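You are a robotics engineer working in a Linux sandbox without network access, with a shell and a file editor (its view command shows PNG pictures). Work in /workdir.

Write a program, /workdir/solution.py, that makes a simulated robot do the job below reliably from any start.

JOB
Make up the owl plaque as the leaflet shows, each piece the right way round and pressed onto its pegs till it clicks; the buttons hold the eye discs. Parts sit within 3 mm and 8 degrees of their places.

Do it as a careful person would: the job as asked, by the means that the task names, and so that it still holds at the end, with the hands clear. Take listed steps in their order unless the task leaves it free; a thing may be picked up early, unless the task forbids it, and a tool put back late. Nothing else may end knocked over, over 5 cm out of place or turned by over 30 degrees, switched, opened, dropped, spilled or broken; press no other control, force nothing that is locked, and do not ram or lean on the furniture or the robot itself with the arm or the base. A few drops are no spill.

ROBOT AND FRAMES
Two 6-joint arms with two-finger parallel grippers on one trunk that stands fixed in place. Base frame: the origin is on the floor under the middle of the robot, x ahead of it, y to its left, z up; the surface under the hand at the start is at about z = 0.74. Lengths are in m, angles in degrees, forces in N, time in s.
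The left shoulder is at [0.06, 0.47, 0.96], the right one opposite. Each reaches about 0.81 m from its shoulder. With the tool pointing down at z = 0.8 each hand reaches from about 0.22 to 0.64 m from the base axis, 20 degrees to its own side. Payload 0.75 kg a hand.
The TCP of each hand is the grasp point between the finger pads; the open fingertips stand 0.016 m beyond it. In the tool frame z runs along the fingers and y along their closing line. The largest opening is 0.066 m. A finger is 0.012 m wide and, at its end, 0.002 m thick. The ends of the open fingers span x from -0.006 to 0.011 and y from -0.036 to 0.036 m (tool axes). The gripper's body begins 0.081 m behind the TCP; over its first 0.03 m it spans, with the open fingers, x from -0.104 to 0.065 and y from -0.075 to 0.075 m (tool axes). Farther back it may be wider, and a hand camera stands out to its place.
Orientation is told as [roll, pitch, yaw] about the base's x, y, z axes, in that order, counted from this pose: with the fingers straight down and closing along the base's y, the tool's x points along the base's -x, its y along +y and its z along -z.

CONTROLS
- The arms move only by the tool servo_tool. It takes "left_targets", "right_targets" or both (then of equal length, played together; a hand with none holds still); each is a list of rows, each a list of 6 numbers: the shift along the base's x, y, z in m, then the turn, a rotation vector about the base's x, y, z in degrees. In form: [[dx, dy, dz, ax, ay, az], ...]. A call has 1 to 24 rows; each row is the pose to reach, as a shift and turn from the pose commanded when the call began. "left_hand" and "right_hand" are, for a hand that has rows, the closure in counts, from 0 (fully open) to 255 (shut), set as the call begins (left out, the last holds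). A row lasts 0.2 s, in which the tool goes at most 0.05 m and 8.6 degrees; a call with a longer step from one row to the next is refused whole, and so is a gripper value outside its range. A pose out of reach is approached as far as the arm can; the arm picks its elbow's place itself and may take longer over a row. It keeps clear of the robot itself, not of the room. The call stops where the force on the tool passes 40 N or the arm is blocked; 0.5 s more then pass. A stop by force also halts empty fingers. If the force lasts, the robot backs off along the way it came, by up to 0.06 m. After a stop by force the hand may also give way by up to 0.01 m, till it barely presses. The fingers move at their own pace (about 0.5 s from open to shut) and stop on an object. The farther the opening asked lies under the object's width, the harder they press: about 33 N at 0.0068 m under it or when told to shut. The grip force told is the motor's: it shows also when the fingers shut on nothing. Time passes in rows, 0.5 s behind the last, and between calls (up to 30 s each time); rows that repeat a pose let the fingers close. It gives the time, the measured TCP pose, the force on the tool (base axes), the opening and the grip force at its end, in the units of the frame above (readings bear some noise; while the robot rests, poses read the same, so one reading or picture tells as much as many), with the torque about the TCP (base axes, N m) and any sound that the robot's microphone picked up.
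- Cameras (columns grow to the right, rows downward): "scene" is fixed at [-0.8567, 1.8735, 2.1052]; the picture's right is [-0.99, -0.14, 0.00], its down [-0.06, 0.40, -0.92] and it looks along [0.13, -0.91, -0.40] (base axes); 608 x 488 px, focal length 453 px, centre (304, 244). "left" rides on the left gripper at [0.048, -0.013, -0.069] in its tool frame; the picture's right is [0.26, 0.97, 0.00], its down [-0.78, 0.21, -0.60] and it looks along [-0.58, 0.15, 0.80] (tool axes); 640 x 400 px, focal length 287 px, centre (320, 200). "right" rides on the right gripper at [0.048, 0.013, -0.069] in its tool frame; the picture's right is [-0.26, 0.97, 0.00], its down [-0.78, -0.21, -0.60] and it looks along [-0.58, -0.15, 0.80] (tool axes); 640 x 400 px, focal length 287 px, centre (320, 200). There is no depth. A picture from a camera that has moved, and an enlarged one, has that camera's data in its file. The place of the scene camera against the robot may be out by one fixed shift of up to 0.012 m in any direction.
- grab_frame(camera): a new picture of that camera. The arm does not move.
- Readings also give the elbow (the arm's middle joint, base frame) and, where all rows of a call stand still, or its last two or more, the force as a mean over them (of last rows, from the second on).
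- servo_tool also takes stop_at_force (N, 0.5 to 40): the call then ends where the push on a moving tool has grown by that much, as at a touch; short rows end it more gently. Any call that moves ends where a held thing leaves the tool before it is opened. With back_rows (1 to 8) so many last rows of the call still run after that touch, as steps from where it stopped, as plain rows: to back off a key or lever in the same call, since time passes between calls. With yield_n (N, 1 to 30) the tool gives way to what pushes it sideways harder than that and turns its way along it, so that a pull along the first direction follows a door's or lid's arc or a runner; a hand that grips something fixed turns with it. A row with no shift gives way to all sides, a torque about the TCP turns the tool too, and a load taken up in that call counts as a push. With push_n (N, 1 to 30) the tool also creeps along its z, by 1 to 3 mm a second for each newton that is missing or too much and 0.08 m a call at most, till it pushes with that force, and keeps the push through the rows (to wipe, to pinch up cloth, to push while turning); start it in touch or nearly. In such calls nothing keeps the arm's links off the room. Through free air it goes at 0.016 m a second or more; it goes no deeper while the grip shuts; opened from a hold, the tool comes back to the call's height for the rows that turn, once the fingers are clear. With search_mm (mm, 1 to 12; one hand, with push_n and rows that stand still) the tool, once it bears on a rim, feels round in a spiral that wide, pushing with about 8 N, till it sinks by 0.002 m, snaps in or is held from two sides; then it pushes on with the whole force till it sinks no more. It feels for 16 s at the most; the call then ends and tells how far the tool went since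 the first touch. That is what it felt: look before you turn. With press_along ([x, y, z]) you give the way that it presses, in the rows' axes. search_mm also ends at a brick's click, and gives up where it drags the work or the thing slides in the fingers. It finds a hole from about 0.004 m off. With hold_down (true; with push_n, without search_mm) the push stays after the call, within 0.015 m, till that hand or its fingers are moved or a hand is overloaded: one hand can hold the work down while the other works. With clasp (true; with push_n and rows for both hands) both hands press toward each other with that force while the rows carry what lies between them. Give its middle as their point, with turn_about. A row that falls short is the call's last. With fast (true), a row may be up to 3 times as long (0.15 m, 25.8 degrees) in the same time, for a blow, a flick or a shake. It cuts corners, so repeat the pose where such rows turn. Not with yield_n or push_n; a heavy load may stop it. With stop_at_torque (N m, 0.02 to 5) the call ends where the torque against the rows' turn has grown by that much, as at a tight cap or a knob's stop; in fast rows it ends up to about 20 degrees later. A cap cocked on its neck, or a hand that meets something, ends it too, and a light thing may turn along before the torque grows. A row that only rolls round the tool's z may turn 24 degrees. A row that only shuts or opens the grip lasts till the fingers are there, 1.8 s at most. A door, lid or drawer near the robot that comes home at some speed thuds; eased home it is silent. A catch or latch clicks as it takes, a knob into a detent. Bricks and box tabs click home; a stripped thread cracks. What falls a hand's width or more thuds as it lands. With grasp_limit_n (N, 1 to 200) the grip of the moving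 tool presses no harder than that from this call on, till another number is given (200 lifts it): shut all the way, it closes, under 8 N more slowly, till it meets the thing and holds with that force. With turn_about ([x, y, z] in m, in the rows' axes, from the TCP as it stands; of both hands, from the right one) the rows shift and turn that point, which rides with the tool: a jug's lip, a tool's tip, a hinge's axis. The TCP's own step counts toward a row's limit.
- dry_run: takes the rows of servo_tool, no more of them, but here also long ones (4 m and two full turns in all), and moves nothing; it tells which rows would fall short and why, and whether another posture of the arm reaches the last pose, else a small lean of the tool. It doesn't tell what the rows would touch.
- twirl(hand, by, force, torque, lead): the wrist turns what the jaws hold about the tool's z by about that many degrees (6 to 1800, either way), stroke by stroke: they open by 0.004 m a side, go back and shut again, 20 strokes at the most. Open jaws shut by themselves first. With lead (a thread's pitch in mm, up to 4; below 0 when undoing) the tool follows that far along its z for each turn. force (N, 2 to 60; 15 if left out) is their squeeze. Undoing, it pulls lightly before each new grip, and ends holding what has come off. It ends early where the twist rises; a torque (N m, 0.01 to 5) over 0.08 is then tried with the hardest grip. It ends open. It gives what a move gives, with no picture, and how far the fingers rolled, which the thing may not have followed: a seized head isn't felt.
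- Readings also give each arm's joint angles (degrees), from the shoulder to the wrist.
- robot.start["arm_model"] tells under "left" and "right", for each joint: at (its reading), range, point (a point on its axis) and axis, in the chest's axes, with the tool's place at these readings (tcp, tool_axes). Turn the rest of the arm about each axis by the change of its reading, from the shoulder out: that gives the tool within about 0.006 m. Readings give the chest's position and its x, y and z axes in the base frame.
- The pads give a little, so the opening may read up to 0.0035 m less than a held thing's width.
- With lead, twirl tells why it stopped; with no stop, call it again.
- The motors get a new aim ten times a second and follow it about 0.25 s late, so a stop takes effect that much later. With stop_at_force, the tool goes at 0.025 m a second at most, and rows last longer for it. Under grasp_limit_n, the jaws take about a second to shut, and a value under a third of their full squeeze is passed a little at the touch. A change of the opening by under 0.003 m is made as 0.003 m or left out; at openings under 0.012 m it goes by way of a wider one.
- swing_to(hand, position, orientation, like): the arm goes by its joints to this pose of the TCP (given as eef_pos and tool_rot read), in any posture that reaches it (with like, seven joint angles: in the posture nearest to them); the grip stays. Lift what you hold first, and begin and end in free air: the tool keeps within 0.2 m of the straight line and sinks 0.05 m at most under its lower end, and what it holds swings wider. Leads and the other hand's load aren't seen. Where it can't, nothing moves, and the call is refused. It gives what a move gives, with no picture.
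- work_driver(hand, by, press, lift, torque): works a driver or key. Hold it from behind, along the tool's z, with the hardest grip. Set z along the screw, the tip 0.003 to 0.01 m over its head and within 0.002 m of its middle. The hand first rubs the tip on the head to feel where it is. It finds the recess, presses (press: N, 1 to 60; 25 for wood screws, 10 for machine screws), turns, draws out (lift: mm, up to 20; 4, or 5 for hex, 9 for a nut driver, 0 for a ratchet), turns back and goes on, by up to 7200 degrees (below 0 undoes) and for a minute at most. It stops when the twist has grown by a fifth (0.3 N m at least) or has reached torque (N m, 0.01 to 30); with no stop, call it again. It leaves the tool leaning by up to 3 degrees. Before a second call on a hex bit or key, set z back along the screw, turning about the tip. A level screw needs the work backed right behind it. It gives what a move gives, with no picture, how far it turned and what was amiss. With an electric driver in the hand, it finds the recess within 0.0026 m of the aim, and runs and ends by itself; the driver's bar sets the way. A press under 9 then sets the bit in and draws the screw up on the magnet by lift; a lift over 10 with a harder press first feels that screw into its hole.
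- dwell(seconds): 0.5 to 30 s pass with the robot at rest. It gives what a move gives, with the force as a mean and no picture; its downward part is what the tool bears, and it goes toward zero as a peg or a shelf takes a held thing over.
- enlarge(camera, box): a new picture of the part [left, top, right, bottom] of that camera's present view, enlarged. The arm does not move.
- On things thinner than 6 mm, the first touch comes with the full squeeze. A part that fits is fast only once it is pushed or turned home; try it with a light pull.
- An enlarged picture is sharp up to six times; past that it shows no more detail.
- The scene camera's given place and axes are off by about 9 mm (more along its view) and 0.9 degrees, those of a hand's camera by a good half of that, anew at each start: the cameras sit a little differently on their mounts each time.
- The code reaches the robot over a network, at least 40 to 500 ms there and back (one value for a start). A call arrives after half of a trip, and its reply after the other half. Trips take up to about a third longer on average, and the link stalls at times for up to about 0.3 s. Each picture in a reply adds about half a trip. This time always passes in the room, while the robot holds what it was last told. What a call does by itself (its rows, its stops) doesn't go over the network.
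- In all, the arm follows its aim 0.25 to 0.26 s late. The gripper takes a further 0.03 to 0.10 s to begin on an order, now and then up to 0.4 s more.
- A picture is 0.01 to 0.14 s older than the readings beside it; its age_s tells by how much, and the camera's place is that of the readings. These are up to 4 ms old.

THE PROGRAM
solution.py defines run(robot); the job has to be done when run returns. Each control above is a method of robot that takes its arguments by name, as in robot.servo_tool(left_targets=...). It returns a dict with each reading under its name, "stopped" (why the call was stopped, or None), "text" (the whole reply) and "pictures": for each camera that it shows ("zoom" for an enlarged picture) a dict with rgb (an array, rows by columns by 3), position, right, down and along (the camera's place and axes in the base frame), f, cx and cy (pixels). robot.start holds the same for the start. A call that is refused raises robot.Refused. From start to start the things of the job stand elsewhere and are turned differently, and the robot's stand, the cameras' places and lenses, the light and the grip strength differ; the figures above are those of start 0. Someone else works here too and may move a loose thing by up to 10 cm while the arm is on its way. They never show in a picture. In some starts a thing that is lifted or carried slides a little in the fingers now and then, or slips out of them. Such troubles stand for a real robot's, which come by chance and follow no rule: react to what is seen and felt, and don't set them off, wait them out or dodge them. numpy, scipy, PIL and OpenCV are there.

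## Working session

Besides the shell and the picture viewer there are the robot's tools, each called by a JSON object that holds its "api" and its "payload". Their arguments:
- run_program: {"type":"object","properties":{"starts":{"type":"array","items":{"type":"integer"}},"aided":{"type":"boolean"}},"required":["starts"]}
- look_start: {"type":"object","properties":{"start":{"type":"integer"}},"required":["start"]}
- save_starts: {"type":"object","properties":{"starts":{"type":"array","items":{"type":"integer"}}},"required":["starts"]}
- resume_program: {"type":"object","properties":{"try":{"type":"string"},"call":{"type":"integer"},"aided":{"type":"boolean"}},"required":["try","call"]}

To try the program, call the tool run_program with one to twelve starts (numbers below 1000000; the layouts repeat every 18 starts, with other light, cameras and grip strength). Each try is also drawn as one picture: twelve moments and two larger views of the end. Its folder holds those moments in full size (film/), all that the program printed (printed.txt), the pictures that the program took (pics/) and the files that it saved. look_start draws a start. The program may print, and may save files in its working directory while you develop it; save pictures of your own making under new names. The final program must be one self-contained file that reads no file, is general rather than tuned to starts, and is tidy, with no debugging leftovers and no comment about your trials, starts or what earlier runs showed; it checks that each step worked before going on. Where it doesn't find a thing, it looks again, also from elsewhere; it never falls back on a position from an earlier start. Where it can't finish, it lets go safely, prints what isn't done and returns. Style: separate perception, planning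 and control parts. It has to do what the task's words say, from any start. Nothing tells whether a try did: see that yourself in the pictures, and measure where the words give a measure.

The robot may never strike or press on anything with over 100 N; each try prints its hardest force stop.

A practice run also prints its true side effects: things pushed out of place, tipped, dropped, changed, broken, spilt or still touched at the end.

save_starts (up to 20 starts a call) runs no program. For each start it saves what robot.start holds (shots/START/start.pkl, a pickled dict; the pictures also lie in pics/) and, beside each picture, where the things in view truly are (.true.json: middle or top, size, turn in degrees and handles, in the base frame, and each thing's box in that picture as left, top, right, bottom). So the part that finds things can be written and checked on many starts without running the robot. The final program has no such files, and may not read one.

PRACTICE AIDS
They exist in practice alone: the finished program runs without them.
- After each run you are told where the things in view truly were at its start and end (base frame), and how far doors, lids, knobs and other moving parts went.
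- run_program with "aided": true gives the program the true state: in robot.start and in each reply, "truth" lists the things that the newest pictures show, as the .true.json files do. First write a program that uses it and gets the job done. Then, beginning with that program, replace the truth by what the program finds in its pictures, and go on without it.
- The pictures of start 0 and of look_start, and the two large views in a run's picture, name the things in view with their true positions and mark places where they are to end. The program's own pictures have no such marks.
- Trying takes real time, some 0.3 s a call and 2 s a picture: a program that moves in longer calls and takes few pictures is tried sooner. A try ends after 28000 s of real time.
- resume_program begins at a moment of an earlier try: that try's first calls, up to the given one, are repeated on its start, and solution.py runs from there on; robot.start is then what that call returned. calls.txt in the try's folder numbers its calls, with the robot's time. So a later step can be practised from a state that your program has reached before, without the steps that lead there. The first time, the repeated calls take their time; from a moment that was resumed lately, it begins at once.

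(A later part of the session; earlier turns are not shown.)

View /workdir/start0/pics/000_scene.png

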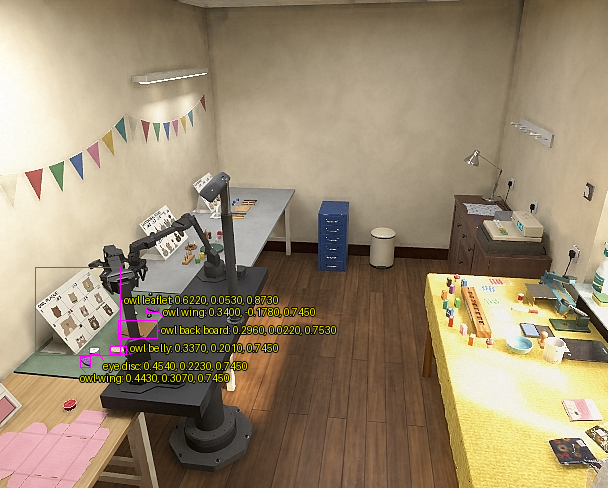

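```bash
cd /workdir; ls; ls dev dev/src; wc -l dev/src/*.py; cat dev/mk.sh; cat dev/x5.py
```

```text
dev
pics
runs
shots
solution.py
start0
dev:
ba1.py
brief.sh
cal1.py
common.py
ctl0.py
dv.py
e1.py
e2.py
e3.py
e4.py
e5.py
ed.py
explib.py
fing.py
kin.py
layouts.py
leaf.py
mk.sh
outl.py
outl2.py
probe.py
resid.py
rp.py
show.py
src
src_ctx3
src_run21
src_run22
tr.py
x1.py
x2.py
x3.py
x4.py
x5.py
x6.py
x7.py
x8.py

dev/src:
00_head.py
10_parts.py
20_perception.py
25_finding.py
30_model.py
35_scene.py
40_planning.py
50_control.py
60_job.py
  126 dev/src/00_head.py
  192 dev/src/10_parts.py
  198 dev/src/20_perception.py
   73 dev/src/25_finding.py
  184 dev/src/30_model.py
  170 dev/src/35_scene.py
  262 dev/src/40_planning.py
  102 dev/src/50_control.py
  319 dev/src/60_job.py
 1626 total
#!/bin/bash
cd /workdir; cat dev/src/*.py dev/probe.py "$@" > solution.py; python -c "import ast;ast.parse(open('solution.py').read())"
def run(robot): _main(robot, lambda r: Job(r).run())
```

```bash
cd /workdir; cat dev/src/00_head.py dev/src/10_parts.py dev/src/20_perception.py
```

```text
"""Make up the owl plaque: press its nine pieces onto the back board in the leaflet's order.

The arms' readings are some degrees out, so the program calibrates both arms on the board while it
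works, and steers every grasp and every push by what the hand's own camera sees.
Lengths are in metres and angles in radians unless a name says otherwise; poses are 4 x 4 matrices.
"""
import copy
import itertools
from collections import namedtuple

import cv2
import numpy as np
from scipy import ndimage
from scipy.spatial import KDTree
from scipy.spatial.transform import Rotation

MM = 0.001
DEG = np.pi / 180
TABLE_Z = 0.74


# ======================================================================================
# Geometry
# ======================================================================================

def frame(position=(0, 0, 0), turn=(0, 0, 0)):
    """The pose with this position and this rotation vector."""
    pose = np.eye(4)
    pose[:3, :3] = cv2.Rodrigues(np.array(turn, float))[0]
    pose[:3, 3] = position
    return pose


def flat(x, y, yaw, z=TABLE_Z):
    return frame((x, y, z), (0, 0, yaw))


def inverse(pose):
    back = np.eye(4)
    back[:3, :3] = pose[:3, :3].T
    back[:3, 3] = -pose[:3, 3] @ pose[:3, :3]
    return back


def apply(pose, points):
    return np.asarray(points) @ pose[:3, :3].T + pose[:3, 3]


def apply_each(poses, points):
    """Every point in every pose: the poses' leading axes, then the points'."""
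    return points @ np.swapaxes(poses[..., :3, :3], -1, -2) + poses[..., None, :3, 3]


def nudge(pose, step):
    """The pose after a shift and a turn (six numbers) in its own axes."""
    return pose @ frame(step[:3], step[3:])


def step_between(start, end):
    """The six numbers with which nudge() takes one pose to the other."""
    change = inverse(start) @ end
    return np.r_[change[:3, 3], Rotation.from_matrix(change[:3, :3]).as_rotvec()]


def gap_to(poses, goals):
    """Shifts and rotation vectors from poses to goals, in the base's axes."""
    turns = goals[..., :3, :3] @ np.swapaxes(poses[..., :3, :3], -1, -2)
    axes = (turns[..., [2, 0, 1], [1, 2, 0]] - turns[..., [1, 2, 0], [2, 0, 1]]) / 2
    sines, cosines = np.linalg.norm(axes, axis=-1), (np.trace(turns, axis1=-2, axis2=-1) - 1) / 2
    angles = np.arctan2(sines, cosines) / np.maximum(sines, 1e-12)
    return np.concatenate([(goals - poses)[..., :3, 3], axes * angles[..., None]], axis=-1)


def raised(pose, height):
    return frame((0, 0, height)) @ pose


def turned(pose, turn):
    return pose @ frame(turn=(0, 0, turn))


def yaw_of(pose):
    return np.arctan2(pose[..., 1, 0], pose[..., 0, 0])


def tilt_of(pose):
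    return np.arccos(np.clip(pose[2, 2], -1, 1))


def distance(first, second):
    """How far apart two poses are, seen from above."""
    return np.linalg.norm(first[:2, 3] - second[:2, 3])


def wrap(angle):
    return (angle + np.pi) % (2 * np.pi) - np.pi


def at_height(points, z):
    return np.c_[points, np.broadcast_to(z, len(points))]


def oval(x, half_length, half_width, count=32):
    angles = np.linspace(0, 2 * np.pi, count, endpoint=False)
    return np.c_[x + half_length * np.cos(angles), half_width * np.sin(angles)] * MM


def mirrored(half):
    """A closed outline, anticlockwise, from its upper half in millimetres."""
    half = np.array(half, float)
    return np.vstack([half, half[-2:0:-1] * [1, -1]]) * MM


def resample(outline, spacing):
    """Evenly spaced points on a closed outline, and the directions in which it runs there."""
    closed = np.vstack([outline, outline[:1]])
    run = np.r_[0, np.cumsum(np.linalg.norm(np.diff(closed, axis=0), axis=1))]
    stops = np.linspace(0, run[-1], int(run[-1] / spacing), endpoint=False)

    def point(where):
        return np.stack([np.interp(where % run[-1], run, closed[:, i]) for i in (0, 1)], axis=1)

    along = point(stops + 0.8 * MM) - point(stops - 0.8 * MM)
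    return point(stops), along / np.linalg.norm(along, axis=1, keepdims=True)


# ======================================================================================
# The parts, the plaque and the gripper
# ======================================================================================

# Colours are (brightness, warmth, greenness): logarithms, counted from the mat's colour.
Colour = namedtuple("Colour", "mean spread")
MAT = Colour((0.0, 0.0, 0.0), (0.60, 0.14, 0.030))
BROWN = Colour((-0.2, 0.62, -0.085), (0.60, 0.16, 0.045))
BARE_WOOD = Colour((0.1, 0.48, -0.05), (0.60, 0.18, 0.050))
GREEN = Colour((-0.25, 0.04, 0.36), (0.60, 0.16, 0.080))
YELLOW = Colour((0.1, 0.83, 0.15), (0.60, 0.20, 0.080))
CREAM = Colour((0.3, 0.2, -0.085), (0.35, 0.11, 0.030))
ORANGE = Colour((-0.15, 1.12, -0.056), (0.60, 0.17, 0.070))
PURPLE = Colour((-0.1, -0.17, -0.46), (0.60, 0.16, 0.110))
WHITE = Colour((0.45, -0.01, -0.125), (0.28, 0.11, 0.030))
BLACK = Colour((-0.95, 0.02, -0.125), (0.40, 0.14, 0.040))
GLOSS = Colour((-0.3, 0.0, -0.125), (1.50, 0.30, 0.080))
PAPER = Colour((0.4, 0.03, -0.125), (0.35, 0.14, 0.035))
FINGER = Colour((-1.5, 0.1, -0.11), (0.50, 0.25, 0.060))

# Points on edges, each with the edge's direction, the way out of the part, the part's colour and the
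# kind of edge: a change of colour, a drop in brightness or a thin dark line.
Contour = namedtuple("Contour", "points along outward mean spread kind")
TINT, SHADE, GROOVE = range(3)


def contour(points, along, outward, colour, kind=TINT):
    count = len(points)
    return Contour(points, along, outward, np.tile(colour.mean, (count, 1)),
                   np.tile(colour.spread, (count, 1)), np.full(count, kind))


def level_contour(outline, height_mm, colour, kind=TINT, spacing=1.5 * MM):
    points, along = resample(outline, spacing)
    return contour(at_height(points, height_mm * MM), at_height(along, 0),
                   at_height(along[:, ::-1] * [1, -1], 0), colour, kind)


def joined(contours):
    return Contour(*(np.concatenate(column) for column in zip(*contours)))


def chosen(table, keep):
    return table._make(column[keep] for column in table)


class Shape:
    """A flat part: an outline drawn up from z = 0 to its height, with x towards the owl's head."""
    CHAMFER_MM = 0.7

    def __init__(self, name, outline, height_mm, colour, marks=()):
        self.name, self.outline, self.height, self.colour = name, outline, height_mm * MM, colour
        self.radius = np.linalg.norm(outline, axis=1).max()
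        self.round = np.linalg.norm(outline, axis=1).min() > 0.95 * self.radius
        self.corners = np.vstack([at_height(outline, 0), at_height(outline, self.height)])
        self.rim, self.marks = level_contour(outline, height_mm - self.CHAMFER_MM, colour), list(marks)
        self._nearest = KDTree(self.rim.points[:, :2])

    def _facing(self, eye):
        """Which of the rim's points lie on the side of an eye, and the foot below them."""
        near = np.sum((eye - self.rim.points) * self.rim.outward, axis=1) > 0
        return near, chosen(self.rim._replace(points=self.rim.points * [1, 1, 0]), near)

    def seen_from(self, eye, lifted=False):
        """The edges that show to an eye at this point; a lying part's foot is lost in its shadow."""
        near, foot = self._facing(eye)
        bevel = near[:, None] * ([0, 0, 1] - self.rim.outward) * self.CHAMFER_MM * MM / 2
        rim = self.rim._replace(points=self.rim.points + bevel, kind=np.where(near, SHADE, TINT))
        return joined([rim] + self.marks + [foot] * lifted)

    def room(self, points):
        """How far points lie beside the part (negative inside it), or twice as far as above it."""
        index = self._nearest.query(points[..., :2])[1]
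        offsets = (points - self.rim.points[index]) * [1, 1, 0]
        beside = np.copysign(np.linalg.norm(offsets, axis=-1), np.sum(offsets * self.rim.outward[index], axis=-1))
        return np.maximum(beside, 2 * (points[..., 2] - self.height))


class Button(Shape):
    """Black and glossy: from afar only its silhouette shows, from near the ring on its top is surer."""
    CHAMFER_MM = 1.2
    RING = level_contour(oval(0, 10, 10, 48), 10, GLOSS, GROOVE)

    def seen_from(self, eye, lifted=False):
        near, foot = self._facing(eye)
        ring_shows = np.linalg.norm(eye) < 0.18 and np.linalg.norm(eye[:2]) < eye[2]
        return joined([chosen(self.rim, ~near), self.RING if ring_shows else foot])


# A piece, or any other flat thing, at a pose.
Thing = namedtuple("Thing", "shape pose")

BOARD_MM, SHOULDER_MM = 9, 19
PEG, POST = Shape("peg", oval(0, 3, 3), 16, BARE_WOOD), Shape("post", oval(0, 4.5, 4.5), 26, BARE_WOOD)
SHORT_PEGS = [(-90, 36), (-90, -36), (-51, 0), (-9, 0), (29, 0), (-28, 51), (2, 51), (-28, -51), (2, -51)]
EYE_POSTS = [(63, 31), (63, -31)]
PEGS = [Thing(shape, flat(x * MM, y * MM, 0, 0)) for shape, spots in ((PEG, SHORT_PEGS), (POST, EYE_POSTS))
        for x, y in spots]
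PEG_TOPS = [level_contour(oval(0, 2.05, 2.05) + pose[:2, 3], shape.height / MM, BARE_WOOD, SHADE, 0.9 * MM)
            for shape, pose in PEGS]
BOARD = Shape("board", mirrored([
    (102.5, 0), (101.8, 11.1), (99.8, 21.9), (99.6, 25.7), (101.2, 29.1), (119.2, 59.3), (119.7, 61.3),
    (118.9, 63.4), (116.8, 64.3), (69.7, 66.3), (66.8, 66.6), (60.9, 67.8), (55.9, 68.2), (49.8, 67.6),
    (45.8, 66.6), (41.2, 64.7), (35.2, 61.2), (33.4, 60.8), (30.8, 61.4), (20.5, 67.5), (12.2, 71),
    (4.4, 73.4), (-3.4, 75.1), (-12.4, 75.9), (-16.4, 76), (-27.5, 75.2), (-33.4, 74), (-40.2, 72.2),
    (-47.7, 69.2), (-52.3, 67.2), (-61.8, 61.6), (-65, 59.1), (-71.1, 53.9), (-73.6, 52.5), (-75.3, 52.3),
    (-93.3, 52.2), (-96.4, 52), (-99.5, 51.2), (-101.8, 49.1), (-102.7, 47.1), (-103, 45),
    (-103.1, 0)]), BOARD_MM, BROWN, marks=PEG_TOPS)
PERCH = Shape("perch", mirrored([
    (64.9, 0), (64.9, 3), (64.4, 5.1), (63.2, 6.7), (61.8, 7.5), (60, 7.9), (-60, 7.9), (-61.8, 7.5),
    (-63.2, 6.7), (-64.4, 5.1), (-64.9, 3), (-64.9, 0)]), 11, GREEN,
    marks=[level_contour(oval(x, 2.15, 7.3), 11, YELLOW) for x in (-17, -11.8, -6.6, 6.6, 11.8, 17)])
BELLY = Shape("belly", mirrored([
    (39.9, 0), (39.7, 2.9), (38.8, 6.1), (37.6, 9), (36.3, 11), (33, 14.5), (30.8, 16.2), (27.9, 17.7),
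    (24.7, 18.9), (20.3, 19.8), (-3.6, 23.3), (-8.7, 23.8), (-15.7, 23.8), (-20, 23), (-25.4, 20.9),
    (-28.9, 19), (-31.6, 16.9), (-34.5, 14.1), (-36.8, 11.1), (-38.6, 7.2), (-39.5, 4), (-39.9, 0)]),
    11, CREAM)
BEAK = Shape("beak", mirrored([
    (12.9, 0), (12.7, 0.9), (8.3, 9.2), (7.4, 10.1), (6.6, 10.4), (5.7, 10.4), (-11.4, 2.1),
    (-12.5, 1.2), (-12.9, 0)]), 11, ORANGE)
WING = Shape("wing", mirrored([
    (41.9, 0), (41.6, 2.9), (40.9, 5.3), (39.7, 7.6), (37.8, 10), (35.6, 11.7), (33.1, 13), (30.6, 13.7),
    (27.7, 14), (18.5, 14), (-3.7, 13.2), (-9.1, 12.7), (-11.9, 12.2), (-17, 10.9), (-24.7, 8.4),
    (-40, 2.9), (-40.7, 2.4), (-41.6, 1.3), (-41.9, 0)]), 11, PURPLE)
DISC = Shape("eye disc", oval(0, 22.9, 22.9, 48), 10, WHITE,
             marks=[level_contour(oval(0, 5.1, 5.1)[::-1], 10, WHITE, SHADE)])
BUTTON = Button("eye button", oval(0, 13, 13, 48), 10, BLACK)
PIECES = (PERCH, BELLY, WING, DISC, BUTTON, BEAK)


class Place:
    """Where a piece belongs on the board, how far up its pegs stand, and whether it clicks onto them."""

    def __init__(self, shape, x_mm, y_mm, z_mm=BOARD_MM, yaw=0, peg_mm=7, clicks=True):
        self.shape, self.pose = shape, flat(x_mm * MM, y_mm * MM, yaw, z_mm * MM)
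        self.peg_height, self.clicks = peg_mm * MM, clicks


STEPS = [[Place(PERCH, -90, 0, yaw=90 * DEG)],
         [Place(BELLY, -30, 0)],
         [Place(BEAK, 26, 0)],
         [Place(WING, -22, y) for y in (51, -51)],
         [Place(DISC, x, y, peg_mm=17, clicks=False) for x, y in EYE_POSTS],
         [Place(BUTTON, x, y, SHOULDER_MM) for x, y in EYE_POSTS]]
PLACES = [place for step in STEPS for place in step]

# Ways to pinch a piece: the middle between the pads, the turn of the tool against the piece, the width.
Pinch = namedtuple("Pinch", "x y yaw width")


def pinches(x_mm, y_mm, yaw_deg, width_mm):
    return [Pinch(x_mm * MM, y_mm * MM, (yaw_deg + half) * DEG, width_mm * MM) for half in (0, 180)]


PINCHES = {PERCH: pinches(0, 0, 0, 16), BELLY: pinches(0, 0, 0, 47), WING: pinches(9, 0, 0, 27.2),
           BEAK: pinches(2.8, -1.6, 25.9, 19.2) + pinches(2.8, 1.6, -25.9, 19.2),
           DISC: pinches(0, 0, 0, 45.6)[:1], BUTTON: pinches(0, 0, 0, 26)[:1]}

LEAFLET_SIZE = np.array([0.193, 0.42, 0.265])

FULL_OPENING = 66 * MM
TOOL_DOWN = np.diag([-1.0, 1, -1, 1])
FINGERTIP = np.array([3.3, 0, 16.6]) * MM
FINGERTIP_WIDTH = 10 * MM

# The finger on the tool's +y side, with its pad at y = 0: its blade and knuckle, and three of its edges.
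FINGER_HULLS = [np.array(hull) * MM for hull in (
    [(8.3, 0, 16.6), (8.3, 1.6, 16.6), (-1.7, 0, 16.6), (-1.7, 1.6, 16.6), (19, 25, -35), (22, 5, -42),
     (-23, 5, -45), (-23, 26, -45)],
    [(19, 5, -37), (19, 27, -37), (29, 5, -46), (29, 27, -46), (30, 5, -58), (30, 27, -58),
     (-23, 5, -45), (-23, 27, -45)])]
FINGER_EDGES = [((7, 0, 16.6), (-0.3, 0, 16.6), (0, 0, 1), 8),
                ((8.71, 2.49, 14.6), (13.94, 13.93, -11.4), (1, 1, 0), 16),
                ((-2.34, 0.18, 14.6), (-13.69, 3.22, -18.4), (-1, -1, 0), 16)]
GRIPPER_BODY = np.array([point for point in itertools.product(
    np.linspace(-0.104, 0.065, 7), np.linspace(-0.075, 0.075, 7), (-0.081, -0.13, -0.2))])


def finger_hulls(opening):
    return [(hull + [0, opening / 2, 0]) * [1, side, 1] for hull in FINGER_HULLS for side in (1, -1)]


def finger_contour(opening):
    parts = []
    for (first, last, outward, count), side in itertools.product(FINGER_EDGES, (1, -1)):
        mirror = np.array([1, side, 1])
        points = (np.linspace(first, last, count) * MM + [0, opening / 2, 0]) * mirror
        along = (points[-1] - points[0]) / np.linalg.norm(points[-1] - points[0])
        parts.append(contour(points, np.tile(along, (count, 1)), np.tile(outward * mirror, (count, 1)), FINGER))
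    return joined(parts)


# ======================================================================================
# Perception
# ======================================================================================

def colour_of(rgb):
    logs = np.log(np.maximum(rgb, 0.01))
    red, green, blue = np.moveaxis(logs, -1, 0)
    return np.stack([logs.mean(axis=-1), red - blue, green - (red + blue) / 2], axis=-1)


def unlikeness(colours, mean, spread):
    return np.linalg.norm((colours - np.float32(mean)) / np.float32(spread), axis=-1)


def sample(image, pixels):
    pixels = np.float32(pixels) - 0.5
    return cv2.remap(image, pixels[..., 0], pixels[..., 1], cv2.INTER_LINEAR,
                     borderMode=cv2.BORDER_REPLICATE)


class View:
    """A hand camera's picture, balanced on the mat's colour, and the posture it was taken in."""

    def __init__(self, picture, side, joints, calibration, last_mat):
        self.side, self.joints, self.calibration = side, joints, calibration
        self.refresh()
        self.focal, self.centre = picture["f"], np.array([picture["cx"], picture["cy"]])
        rgb = cv2.GaussianBlur(np.float32(picture["rgb"]), (0, 0), 0.6) + 8
        light, warmth, green = np.moveaxis(colour_of(cv2.blur(rgb, (5, 5))[::3, ::3]), -1, 0)
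        on_mat = (green > 0.09) & (green < 0.3) & (np.abs(warmth) < 0.45) & (light > 3.9)
        if on_mat.mean() > 0.02:
            self.mat = np.median(rgb[::3, ::3][on_mat], axis=0)
        else:
            self.mat = last_mat
        self.image = rgb / self.mat
        self.hidden = np.zeros(rgb.shape[:2], np.uint8)

    def refresh(self):
        """Take the tool's and the camera's poses from the calibration as it now stands."""
        self.tool = self.calibration.tool(self.side, self.joints)
        self.camera = self.tool @ self.calibration.mount(self.side)
        return self

    def project(self, points, camera=None):
        local = apply(inverse(self.camera if camera is None else camera), points)
        return self.centre + self.focal * local[..., :2] / np.maximum(local[..., 2:], 5 * MM)

    def without(self, hulls, margin=5):
        """The same view with these convex bodies masked out."""
        other = copy.copy(self.refresh())
        other.hidden = self.hidden.copy()
        for hull in hulls:
            if apply(inverse(self.camera), hull)[:, 2].min() > 0:
                corners = cv2.convexHull(np.int32(self.project(hull)))
                cv2.fillConvexPoly(other.hidden, corners, 1)
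                cv2.polylines(other.hidden, [corners], True, 1, 2 * margin + 1)
        return other

    def shows(self, pixels, border=3):
        height, width = self.hidden.shape
        inside = np.all((pixels > border) & (pixels < [width - border, height - border]), axis=-1)
        column, row = np.moveaxis(np.int32(pixels * inside[..., None]), -1, 0)
        return inside & (self.hidden[row, column] == 0)

    def from_above(self, colour, grid, z):
        """Per grid point at height z: 1 where the colour is seen, -1 where not, 0 where unknown."""
        pixels = self.project(np.dstack([grid, np.full(grid.shape[:2], z)]))
        colours = colour_of(sample(cv2.blur(self.image, (2, 2), anchor=(0, 0)), pixels - 0.5))
        return np.float32(np.clip(2.8 - unlikeness(colours, *colour), -1, 1) * self.shows(pixels))


# Edges found in a picture: the part's points, the pixels and normals that they belong on, and weights.
Edges = namedtuple("Edges", "points pixels normals weights")
# A fitted pose, its edges in the first view, the share of them in sight and the share of those that agree.
Fit = namedtuple("Fit", "pose edges seen agreement")


def edge_scores(profile, outline, gap):
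    """How much each step of each profile, less `gap` steps at its ends, looks like the edge sought."""
    smooth = ndimage.gaussian_filter1d(profile, 1.2, axis=1)
    red, green, blue = np.moveaxis(ndimage.gaussian_filter1d(profile, 1.4, axis=1, order=1), -1, 0)
    fade, kind = -(red + green + blue) / 3, outline.kind[:, None]
    slope = np.choose(kind, [np.sqrt((0.3 * fade) ** 2 + (red - blue) ** 2 + (2 * green - red - blue) ** 2), fade,
                             -2 * np.gradient(fade, axis=1)])
    colours = colour_of(smooth)
    unlike = unlikeness(colours, outline.mean[:, None], outline.spread[:, None])
    inner, outer = np.s_[:, :-2 * gap], np.s_[:, 2 * gap:]
    light = colours[..., 0]
    change = np.choose(kind, [(unlike[outer] - unlike[inner]) / 2.5, (light[inner] - light[outer]) / 0.25,
                              (np.minimum(light[inner], light[outer]) - light[:, gap:-gap]) / 0.15])
    sharpness = np.tanh(np.maximum(slope / smooth.mean(axis=-1), 0)[:, gap:-gap] / 0.03)
    return sharpness * np.clip(change, 0, 1) * np.exp(-(unlike[inner] / 4) ** 2), slope


def trace(view, outline, pose, reach):
    """Look across each visible point of a contour for its edge, up to `reach` pixels away."""
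    outline = chosen(outline, view.shows(view.project(apply(pose, outline.points))))
    world = apply(pose, outline.points)
    if len(world) == 0:
        return Edges(world, np.zeros((0, 2)), np.zeros((0, 2)), np.zeros(0))
    pixels = view.project(world)
    along, out = (view.project(world + 0.1 * MM * way @ pose[:3, :3].T) - pixels
                  for way in (outline.along, outline.outward))
    along /= np.linalg.norm(along, axis=1, keepdims=True) + 1e-12
    normals = along[:, ::-1] * [1, -1]
    normals *= np.where(np.sum(normals * out, axis=1) < 0, -1, 1)[:, None]

    gap = 5
    offsets = np.arange(-2 * reach - gap, 2 * reach + gap + 1) / 2
    line = pixels[:, None] + offsets[:, None] * normals[:, None]
    profile = sum(sample(view.image, line + side * along[:, None]) for side in (-1, 0, 1)) / 3
    score, slope = edge_scores(profile, outline, gap)
    before, middle, after = (slope[:, gap + k:len(offsets) - gap + k] for k in (-1, 0, 1))
    score *= (middle >= before) & (middle > after) & view.shows(line[:, gap:-gap])
    best = np.argmax(score * np.exp(-(offsets[gap:-gap] / reach) ** 2), axis=1)
    pick = np.arange(len(best)), best
    bend = np.minimum(before[pick] - 2 * middle[pick] + after[pick], -1e-9)
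    where = offsets[gap + best] + np.clip((before[pick] - after[pick]) / (2 * bend), -0.5, 0.5) / 2
    edges = Edges(outline.points, pixels + where[:, None] * normals, normals, np.minimum(score[pick] / 0.4, 1))
    # A groove shows only where light falls on it, so one that is missing counts as unseen.
    return chosen(edges, (outline.kind != GROOVE) | (edges.weights > 0.4))


def misses(view, edges, pose, camera=None):
    """By how many pixels the edges lie outside those of the part at this pose."""
    return np.sum((edges.pixels - view.project(apply(pose, edges.points), camera)) * edges.normals, axis=1)


def fit(views, outline_from, pose, spread, reach=3 * MM, prior=None):
    """Settle a part's pose on its edges; `spread` is how far it may stray from `prior`, in its own axes."""
    prior, spread = pose if prior is None else prior, np.array(spread)
    scale = np.mean([view.focal / np.linalg.norm(pose[:3, 3] - view.camera[:3, 3]) for view in views])
    noise = np.hypot(0.4, 0.15 * MM * scale)
    trust = 0.25 / noise ** 2

    def all_misses(at):
        return np.concatenate([misses(view, edges, at) for view, edges in zip(views, traces)])

    pixels, reaches = reach * scale, [2, 2]
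    while pixels > 2.5:
        reaches.insert(-2, int(np.ceil(pixels)))
        pixels *= 0.6
    for pixels in reaches:
        outlines = [outline_from(apply(inverse(pose), view.camera[:3, 3])) for view in views]
        traces = [trace(view, outline, pose, pixels) for view, outline in zip(views, outlines)]
        strengths = np.concatenate([edges.weights for edges in traces])
        for width in max(pixels / 2, noise), max(pixels / 3, noise), max(pixels / 4, noise):
            error = all_misses(pose)
            slopes = np.stack([(error - all_misses(nudge(pose, 1e-6 * axis))) / 1e-6 for axis in np.eye(6)], axis=1)
            weights = strengths / (1 + (error / width / 1.5) ** 2) ** 2 * trust
            normal = slopes.T @ (weights[:, None] * slopes) + np.diag(spread ** -2)
            pose = nudge(pose, np.linalg.solve(normal, slopes.T @ (weights * error)
                                               + step_between(pose, prior) / spread ** 2))
    agreeing = strengths * np.exp(-(all_misses(pose) / (2.5 * noise)) ** 4)
    first = traces[0]._replace(weights=agreeing[:len(traces[0].weights)] * trust)
    return Fit(pose, first, len(agreeing) / sum(len(outline.points) for outline in outlines),
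               agreeing.sum() / max(len(agreeing), 8))


def grid_around(centre, half_size, cell):
    return np.dstack(np.meshgrid(*(np.arange(c - h, c + h, cell)
                                   for c, h in zip(centre, np.broadcast_to(half_size, 2)))))


def stencil(outline, yaw, cell, band):
    """Weights that answer to a band inside a turned outline against a band outside it."""
    half = int((np.linalg.norm(outline, axis=1).max() + band) / cell) + 2
    corners = apply(flat(0, 0, yaw, 0), at_height(outline, 0))[:, :2] / cell + half
    mask = np.zeros((2 * half + 1,) * 2, np.uint8)
    cv2.fillPoly(mask, [np.int32(np.round(corners * 16))], 1, shift=4)
    inside, outside = (m & (cv2.distanceTransform(np.uint8(m), cv2.DIST_L2, 3) <= band / cell)
                       for m in (mask == 1, mask == 0))
    return np.float32(inside / inside.sum() - outside / outside.sum()) / 2


def search(view, shape, centre, half_size, z=TABLE_Z, count=3):
    """Rough poses of a shape lying flat at height z near `centre`, the likeliest first."""
    cell = np.clip(shape.radius / 25, 1.2 * MM, 3 * MM)
    grid = grid_around(centre, np.add(half_size, shape.radius), cell)
    evidence = view.from_above(shape.colour, grid, z + shape.height / 2)
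    if np.sum(evidence > 0.5) * cell ** 2 < 0.2 * cv2.contourArea(np.float32(shape.outline)):
        return []
    yaws = [0] if shape.round else np.arange(0, 360, 5 if shape is BOARD else 10) * DEG
    band = np.clip(shape.radius / 6, 5 * MM, 12 * MM)
    scores = np.stack([cv2.filter2D(evidence, -1, stencil(shape.outline, yaw, cell, band),
                                    borderType=cv2.BORDER_CONSTANT) for yaw in yaws])
    poses = []
    for _ in range(count):
        turn, row, column = np.unravel_index(np.argmax(scores), scores.shape)
        if scores[turn, row, column] < 0.2:
            break
        poses.append(flat(*grid[row, column], yaws[turn], z))
        alike = np.abs(wrap(np.array(yaws) - yaws[turn])) < 40 * DEG
        near = np.linalg.norm(grid - grid[row, column], axis=-1) < max(shape.radius * 0.6, 12 * MM)
        scores[alike[:, None, None] & near] = 0
    return poses
```

```bash
cd /workdir; cat dev/src/25_finding.py dev/src/30_model.py dev/src/35_scene.py
```

```text
LEAST_SEEN = 0.05


def convincing(found, seen=0.3):
    return bool(found is not None and found.seen >= seen and found.agreement >= 0.6)


def merit(found):
    return found.agreement * min(found.seen + 0.3, 1)


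def lying_spread(shape, lean):
    """How freely a lying part is fitted; `lean` holds the doubts about its height and two tilts."""
    return np.r_[0.02, 0.02, lean, 1e-4 if shape.round else 0.3]


def find_all(view, shape, centre, half_size, lean, count=4):
    """The well-fitting poses of a shape that lies on the mat near `centre`, the best first."""
    reach = 12 * MM if shape is BOARD else 5 * MM
    fits = [fit([view], shape.seen_from, pose, lying_spread(shape, lean), reach)
            for pose in search(view, shape, centre, half_size, TABLE_Z, count)]
    return sorted(filter(convincing, fits), key=merit, reverse=True)


def track(view, shape, pose, lean, half_size):
    """The shape where it is expected, a little way off if it has been pushed, or else within `half_size`."""
    def settled(shifts):
        fits = [fit([view], shape.seen_from, pose @ flat(x, y, 0, 0), lying_spread(shape, lean)) for x, y in shifts]
        return [found for found in fits if convincing(found, LEAST_SEEN)]

    fits = settled([(0, 0)])
    for more in (lambda: settled(oval(0, 4, 4, 6)), lambda: find_all(view, shape, pose[:2, 3], half_size, lean)):
        if not any(found.agreement > 0.8 for found in fits):
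            fits += more()
    return max(fits, key=lambda found: found.agreement + 0.05 * (found is fits[0]), default=None)


def find_propped(views, shape, centre, half_size):
    """Poses of a piece that may lie at any height and tilt, fitted to several views at once, the best first."""
    starts = [pose for view in views for z in (0, 10 * MM, 20 * MM)
              for pose in search(view, shape, centre, half_size, TABLE_Z + z)]
    spread = [0.02, 0.02, 0.02, 0.4, 0.4, 1e-4 if shape.round else 0.4]
    fits = [fit(views, shape.seen_from, pose, spread, 8 * MM) for pose in starts]
    return sorted(filter(convincing, fits), key=merit, reverse=True)


def find_fingers(view, opening):
    outline = finger_contour(opening)
    starts = [(0, 0, 0), (6, 0, 0), (-6, 0, 0), (0, 6, 0), (0, -6, 0)]
    return max((fit([view], lambda eye: outline, view.tool @ frame(np.array(start) * MM),
                    [6 * MM] * 3 + [0.5 * DEG] * 3, 8 * MM, view.tool) for start in starts), key=merit)


def find_leaflet(views):
    """The pose of the middle of the leaflet's foot, with x pointing away from the robot, or None."""
    cell, band = 4 * MM, 0.02
    grid = grid_around((0.6, 0), (0.3, 0.7), cell)
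    paper, mat = (np.clip(sum(np.maximum(view.from_above(colour, grid, TABLE_Z), 0) for view in views), 0, 1)
                  for colour in (PAPER, MAT))
    window = grid_around((0, 0), (20.5 * cell, 64.5 * cell), cell) + cell / 2
    best = 0.25, None
    for yaw in np.arange(-20, 20.1, 1.5) * DEG:
        ahead, aside = np.moveaxis(window @ flat(0, 0, yaw)[:2, :2], -1, 0)
        within = np.abs(aside) < LEAFLET_SIZE[1] / 2
        sheet = within & (ahead > 0) & (ahead < band)
        around = (np.abs(aside) < LEAFLET_SIZE[1] / 2 + band) & (np.abs(ahead) < band) & ~sheet
        weights = np.float32(sheet / sheet.sum() - around / around.sum()) / 4
        score = cv2.filter2D(paper - mat, -1, weights, borderType=cv2.BORDER_CONSTANT)
        if score.max() > best[0]:
            best = score.max(), flat(*grid[np.unravel_index(score.argmax(), score.shape)], yaw)
    return best[1]


# ======================================================================================
# Kinematics and calibration
# ======================================================================================

def camera_pose(picture):
    axes = np.array([picture["right"], picture["down"], picture["along"]]).T
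    return frame(picture["position"], Rotation.from_matrix(axes).as_rotvec())


def tool_pose(reply, side):
    turn = Rotation.from_euler("xyz", reply[side + "_tool_rot"], degrees=True).as_rotvec()
    return frame(reply[side + "_eef_pos"], turn) @ TOOL_DOWN


class Kinematics:
    """An arm's six turning joints as the robot's own model gives them; works on stacks of poses too."""
    JOINTS = [0, 1, 3, 4, 5, 6]
    SHOULDER, ELBOW, PITCH, ROLL = 1, 2, 4, 5

    def __init__(self, start, side):
        model = start["arm_model"][side]
        chest = frame(start["chest position"], Rotation.from_matrix(np.array(start["chest axes"]).T).as_rotvec())
        self.home, self.limits = (np.array(model[key])[self.JOINTS] * DEG for key in ("at", "range"))
        self.points = apply(chest, np.array(model["point"])[self.JOINTS])
        axes = np.array(model["axis"])[self.JOINTS] @ chest[:3, :3].T
        self.axes = axes / np.linalg.norm(axes, axis=1, keepdims=True)
        self.twists = np.zeros((6, 4, 4))
        self.twists[:, :3, :3] = np.cross(np.eye(3), self.axes[:, None])
        self.twists[:, :3, 3] = np.cross(self.points, self.axes)
        self.tool = chest @ frame(model["tcp"], Rotation.from_matrix(np.array(model["tool_axes"]).T).as_rotvec())
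        self.mount = inverse(self.tool) @ camera_pose(start["pictures"][side])

    def _links(self, joints):
        angles = (joints - self.home)[..., None, None]
        turns = np.eye(4) + np.sin(angles) * self.twists + (1 - np.cos(angles)) * (self.twists @ self.twists)
        return list(itertools.accumulate(np.moveaxis(turns, -3, 0), np.matmul))

    def pose(self, joints):
        return self._links(joints)[-1] @ self.tool

    def jacobian(self, joints):
        links = np.stack(self._links(joints), axis=-3)
        tip = (links[..., -1:, :, :] @ self.tool)[..., :3, 3]
        axes, points = ((links[..., :3, :3] @ vectors[:, :, None])[..., 0] for vectors in (self.axes, self.points))
        return np.swapaxes(np.concatenate([np.cross(axes, tip - points - links[..., :3, 3]), axes], axis=-1), -1, -2)

    def guess(self, goal):
        """Rough joint angles, elbow up, for a pose with the fingers pointing down."""
        reach = goal[..., :3, 3] - 0.2 * goal[..., :3, 2] - self.points[self.SHOULDER]
        bearing, sense = np.arctan2(reach[..., 1], reach[..., 0]), np.sign(self.axes[0, 2])
        elbow = 2 * np.arccos(np.minimum(np.linalg.norm(reach, axis=-1) / 0.606, 0.98))
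        return np.stack([sense * bearing, 1.3 - elbow / 2, elbow, 0 * elbow, 1.8 - elbow / 2,
                         wrap(sense * (bearing - yaw_of(goal @ TOOL_DOWN)))], axis=-1)

    def solve(self, goal, joints):
        """Joint angles near the given ones that reach the pose; not numbers where none do."""
        scale = np.array([1, 1, 1, 0.2, 0.2, 0.2])
        for _ in range(10):
            error = gap_to(self.pose(joints), goal) * scale
            reached = np.linalg.norm(error, axis=-1, keepdims=True) < 1e-5
            if reached.all():
                break
            slopes = self.jacobian(joints) * scale[:, None]
            across = np.swapaxes(slopes, -1, -2)
            step = np.linalg.solve(across @ slopes + 1e-6 * np.eye(6), across @ error[..., None])[..., 0]
            joints = joints + step * 0.4 / np.maximum(np.abs(step).max(axis=-1, keepdims=True), 0.4)
        return np.where(reached, joints, np.nan)

    def read(self, reply, side):
        """The joint angles of a reply, sharpened by its more finely given tool position."""
        joints = np.array(reply[side + "_joint angles"])[self.JOINTS] * DEG
        weights = np.array([14, 14, 14, 1, 1, 1])
        slopes = np.vstack([self.jacobian(joints) * weights[:, None], np.eye(6)])
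        error = np.r_[gap_to(self.pose(joints), tool_pose(reply, side)) * weights, np.zeros(6)]
        return joints + np.linalg.lstsq(slopes, error, rcond=None)[0]


class Calibration:
    """A Kalman filter over both arms' errors and the poses of the board and of the piece to be picked.

    An arm has an offset at each joint, a small further error that holds only near the posture of its
    last picture, and a shift and turn of its camera on the mount.
    """
    SLOTS = {"left": np.arange(18), "right": np.arange(18, 36),
             "board": np.arange(36, 39), "piece": np.arange(39, 42)}
    OFFSETS, LOCAL, MOUNT = slice(0, 6), slice(6, 12), slice(12, 18)
    ARM_DOUBT = np.r_[np.array([1.5, 2, 2, 3, 3, 3]) * DEG, np.full(6, 0.08 * DEG),
                      np.array([3.5, 3.5, 7]) * MM, np.full(3, 0.5 * DEG)]
    THING_DOUBT = np.array([0.05, 0.05, 0.3])

    def __init__(self, arms):
        self.arms = arms
        self.state = np.zeros(42)
        self.covariance = np.diag(np.r_[np.tile(self.ARM_DOUBT, 2), np.tile(self.THING_DOUBT, 2)] ** 2)
        self.last_posture = {side: arm.home for side, arm in arms.items()}
        self.origins = {"board": flat(0, 0, 0), "piece": flat(0, 0, 0)}

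    def _nearness(self, side, joints):
        return np.exp(-np.linalg.norm(joints - self.last_posture[side], axis=-1, keepdims=True) / (25 * DEG))

    def joint_errors(self, side, joints, state=None):
        errors = (self.state if state is None else state)[self.SLOTS[side]]
        return errors[self.OFFSETS] + self._nearness(side, joints) * errors[self.LOCAL]

    def tool(self, side, joints, state=None):
        return self.arms[side].pose(joints + self.joint_errors(side, joints, state))

    def mount(self, side, state=None):
        return nudge(self.arms[side].mount, (self.state if state is None else state)[self.SLOTS[side]][self.MOUNT])

    def camera(self, side, joints, state=None):
        return self.tool(side, joints, state) @ self.mount(side, state)

    def thing(self, name, state=None):
        return self.origins[name] @ flat(*(self.state if state is None else state)[self.SLOTS[name]], 0)

    def arrive(self, side, joints):
        """Note the posture of a new picture: the local errors fade with the way gone since the last."""
        local, nearness = self.SLOTS[side][self.LOCAL], self._nearness(side, joints)
        self.state[local] *= nearness
        self.covariance[local] *= nearness
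        self.covariance[:, local] *= nearness
        self.covariance[local, local] += (1 - nearness ** 2) * self.ARM_DOUBT[self.LOCAL] ** 2
        self.last_posture[side] = joints

    def restart(self, name, pose):
        """Forget what was known of a thing; from now on it is sought in the plane of this pose."""
        slot = self.SLOTS[name]
        self.origins[name], self.state[slot] = pose, 0
        self.covariance[slot] = self.covariance[:, slot] = 0
        self.covariance[slot, slot] = self.THING_DOUBT ** 2

    def loosen(self, name):
        """The thing has been touched and may have shifted a little."""
        slot = self.SLOTS[name]
        self.covariance[slot, slot] += np.array([2 * MM, 2 * MM, 1.5 * DEG]) ** 2

    def _doubt(self, view, pose_from, indices):
        """By how much a thing may seem displaced in a picture, in its own axes."""
        pose = pose_from(self.state)
        slopes = self._slopes(lambda state: step_between(
            pose, view.camera @ inverse(self.camera(view.side, view.joints, state)) @ pose_from(state)),
            self.state, indices)[1]
        return np.sqrt(np.diag(slopes @ self.covariance @ slopes.T))

    def lean(self, view, pose):
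        """How far the height and the two tilts of a thing lying at this pose may seem to be out."""
        doubt = self._doubt(view, lambda state: pose, self.SLOTS[view.side])
        return 1.5 * doubt[2:5] + [0.3 * MM, 0.05 * DEG, 0.05 * DEG]

    def see_thing(self, view, name, found):
        """Take in the edges of the board or the piece; one that has been moved is started afresh."""
        indices = np.r_[self.SLOTS[view.side], self.SLOTS[name]]
        doubt = self._doubt(view, lambda state: self.thing(name, state), indices)[[0, 1, 5]]
        jump = step_between(self.thing(name), found.pose)[[0, 1, 5]]
        if np.any(np.abs(jump) > np.minimum(3 * doubt + [MM, MM, DEG], [0.05, 0.05, 0.2])):
            self.restart(name, self.thing(name) @ flat(*jump, 0))
        self._update(lambda state: misses(view, found.edges, self.thing(name, state),
                                          self.camera(view.side, view.joints, state)), found.edges.weights, indices)

    def see_fingers(self, view, found):
        self._update(lambda state: misses(view, found.edges, view.tool, view.tool @ self.mount(view.side, state)),
                     found.edges.weights, self.SLOTS[view.side][self.MOUNT])

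    @staticmethod
    def _slopes(function, state, indices):
        value = function(state)
        slopes = np.zeros((len(value), len(state)))
        for index in indices:
            slopes[:, index] = (function(state + 1e-6 * np.eye(len(state))[index]) - value) / 1e-6
        return value, slopes

    def _update(self, errors, weights, indices):
        known, state = np.linalg.inv(self.covariance), self.state
        for _ in range(3):
            value, slopes = self._slopes(errors, state, indices)
            total = known + slopes.T @ (weights[:, None] * slopes)
            state = state - np.linalg.solve(total, slopes.T @ (weights * value) + known @ (state - self.state))
        covariance = np.linalg.inv(total)
        # A large correction rests on a rough linearisation, so a little of it stays in doubt.
        self.covariance = (covariance + covariance.T) / 2 + np.diag((0.03 * (state - self.state)) ** 2)
        self.state = state


# ======================================================================================
# The scene
# ======================================================================================

def hulls_of(things):
    return [apply(pose, shape.corners) for shape, pose in things]


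def footprint(shape):
    return at_height(resample(shape.outline, 6 * MM)[0], 0)


def room_among(points, things):
    """Each point's distance from the nearest of the things."""
    room = np.full(points.shape[:-1], 0.05)
    for shape, pose in things:
        local = apply(inverse(pose), points)
        near = np.linalg.norm(local[..., :2], axis=-1) < shape.radius + 0.05
        room[near] = np.minimum(room[near], shape.room(local[near]))
    return room


def levelled(pose):
    return flat(*pose[:2, 3], yaw_of(pose))


def is_propped(pose):
    """Whether a piece lies on something else than the mat."""
    return pose[2, 3] > TABLE_Z + 2 * MM or tilt_of(pose) > 4 * DEG


class Scene:
    """Where the leaflet, the board and the pieces are, and which places have been filled."""
    MIDDLE, HALF_SIZE, CELL = (0.44, 0.0), (0.30, 0.56), 5 * MM
    GRID = grid_around(MIDDLE, HALF_SIZE, CELL)

    def __init__(self, calibration):
        self.calibration = calibration
        self.leaflet = None
        self.board_found = False
        self.loose, self.filled = [], []
        self.bare_mat = np.zeros(self.GRID.shape[:2], bool)
        # The piece in the fingers, in the tool's axes, and its pose there since it was grasped or last slid.
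        self.held = self.grasp = None

    @property
    def board(self):
        return self.calibration.thing("board")

    def seated(self):
        return [Thing(place.shape, self.board @ place.pose) for place in self.filled]

    def others(self, piece):
        return [thing for thing in self.loose if thing is not piece]

    def obstacles(self, piece=None):
        pegs = [Thing(shape, self.board @ pose) for shape, pose in PEGS]
        return [Thing(BOARD, self.board)] + pegs + self.seated() + self.others(piece)

    def missing(self, shape):
        """How many pieces of a shape are neither on the plaque nor known to lie anywhere."""
        return sum(place.shape is shape for place in PLACES) - sum(
            thing.shape is shape for thing in self.loose + self.filled)

    def on_bare_mat(self, points):
        cells = np.int32(np.round((points[..., :2] - self.GRID[0, 0]) / self.CELL))
        column, row = np.moveaxis(np.clip(cells, 0, np.array(self.bare_mat.shape[::-1]) - 1), -1, 0)
        return self.bare_mat[row, column]

    def _without_leaflet(self, view):
        if self.leaflet is None:
            return view.refresh()
        depth, width, height = LEAFLET_SIZE
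        corners = [(x, y, z) for x, z in ((0, 0), (depth / 3, height / 3)) for y in (-width / 2, width / 2)]
        return view.without([apply(self.leaflet, corners)], margin=0)

    def see_board(self, view):
        """Look for the board, where it was or anywhere else, and calibrate on it."""
        clear = view.without(hulls_of([Thing(self.held.shape, view.tool @ self.held.pose)] if self.held else []))
        if self.board_found:
            lean = self.calibration.lean(clear, self.board)
            found = track(clear.without(hulls_of(self.seated())), BOARD, self.board, lean, 0.12)
        else:
            lean = self.calibration.lean(clear, flat(*self.MIDDLE, 0))
            found = next(iter(find_all(clear, BOARD, self.MIDDLE, self.HALF_SIZE, lean)), None)
        if not convincing(found, LEAST_SEEN if self.board_found else 0.35):
            return False
        if not self.board_found:
            self.calibration.restart("board", levelled(found.pose))
        self.calibration.see_thing(clear, "board", found)
        self.board_found = True
        view.refresh()
        return True

    def see_piece(self, view, piece):
        """Bring a loose piece up to date from this view and return it; one that is gone is forgotten."""
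        self.loose = self.others(piece)
        clear = view.without(hulls_of(self.loose), margin=0)
        lean = self.calibration.lean(clear, piece.pose)
        if is_propped(piece.pose):
            found = fit([clear], piece.shape.seen_from, piece.pose,
                        lying_spread(piece.shape, lean + [0.5 * MM, 2 * DEG, 2 * DEG]))
        else:
            found = track(clear.without(hulls_of(self.seated()), margin=0), piece.shape, piece.pose, lean, 0.12)
        if not convincing(found) or any(other.shape is piece.shape and distance(other.pose, found.pose) < 12 * MM
                                        for other in self.loose):
            return None
        self.calibration.see_thing(clear, "piece", found)
        view.refresh()
        self.loose.append(Thing(piece.shape, self.calibration.thing("piece")))
        return self.loose[-1]

    def take(self, piece, pose_in_tool):
        self.loose = self.others(piece)
        self.held, self.grasp = Thing(piece.shape, pose_in_tool), pose_in_tool

    def see_held(self, view):
        """Bring the held piece's pose up to date; between the pads it may have slid or swung."""
        shape, tool = self.held.shape, view.refresh().tool

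        def settle(pose, spread, reach):
            found = fit([view], lambda eye: shape.seen_from(eye, lifted=True), tool @ pose,
                        np.r_[spread, 1e-4 if shape.round else 3 * DEG], reach)
            return found._replace(pose=inverse(tool) @ found.pose)

        firm = settle(self.grasp, [MM, MM, 0.3 * MM, DEG, DEG], 3 * MM)
        slides = [frame(FINGERTIP + (x, 0, z), (0, swing, 0)) @ frame(-FINGERTIP) for x, z, swing in (
            (0, 0, 0), (5 * MM, 0, 0), (-5 * MM, 0, 0), (0, 4 * MM, 0), (0, 0, 10 * DEG), (0, 0, -10 * DEG))]
        slid = max((settle(slide @ self.grasp, [5 * MM, 0.5 * MM, 3 * MM, DEG, 10 * DEG], 5 * MM)
                    for slide in slides), key=lambda found: found.agreement)
        found = slid if slid.agreement > firm.agreement + 0.1 else firm
        if found.agreement < 0.45:
            return False
        self.held = Thing(shape, found.pose)
        if found is slid:
            self.grasp = found.pose
        return True

    def see_seated(self, view, place):
        """Whether the view shows a piece at its place on the board."""
        seat = self.board @ place.pose
        clear = view.without(hulls_of(thing for thing in self.seated() if thing.shape is not DISC), margin=0)
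        found = fit([clear], place.shape.seen_from, seat, lying_spread(place.shape, [2 * MM, 2 * DEG, 2 * DEG]))
        step = step_between(seat, found.pose)
        return convincing(found) and np.linalg.norm(step[:2]) < 3 * MM and step[2] < 4 * MM and abs(step[5]) < 7 * DEG

    def take_stock(self, views):
        """Note the bare mat, and add the missing pieces that lie on it, each from the view that shows it best."""
        sightings = []
        for view in views:
            clear = self._without_leaflet(view.without(hulls_of(self.seated() + self.loose), margin=0))
            self.bare_mat |= clear.from_above(MAT, self.GRID, TABLE_Z) > 0
            lean = self.calibration.lean(clear, flat(*self.MIDDLE, 0))
            for shape in filter(self.missing, PIECES):
                for found in find_all(clear, shape, self.MIDDLE, self.HALF_SIZE, lean, self.missing(shape) + 2):
                    sightings.append((merit(found), Thing(shape, levelled(found.pose))))
        for _, thing in sorted(sightings, key=lambda sighting: -sighting[0]):
            room = room_among(apply(thing.pose, footprint(thing.shape)), self.obstacles())
            if self.missing(thing.shape) and room.min() > 2 * MM:
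                self.loose.append(thing)

    def find_fallen(self, views, shape, centre):
        """Add a missing piece that lies on or against other things near `centre`."""
        known = [thing for thing in self.loose + self.seated() if thing.shape is shape]
        for found in find_propped([self._without_leaflet(view) for view in views], shape, centre, 0.12):
            if self.missing(shape) and all(distance(found.pose, thing.pose) > 8 * MM for thing in known):
                self.loose.append(Thing(shape, found.pose if is_propped(found.pose) else levelled(found.pose)))
                return
```

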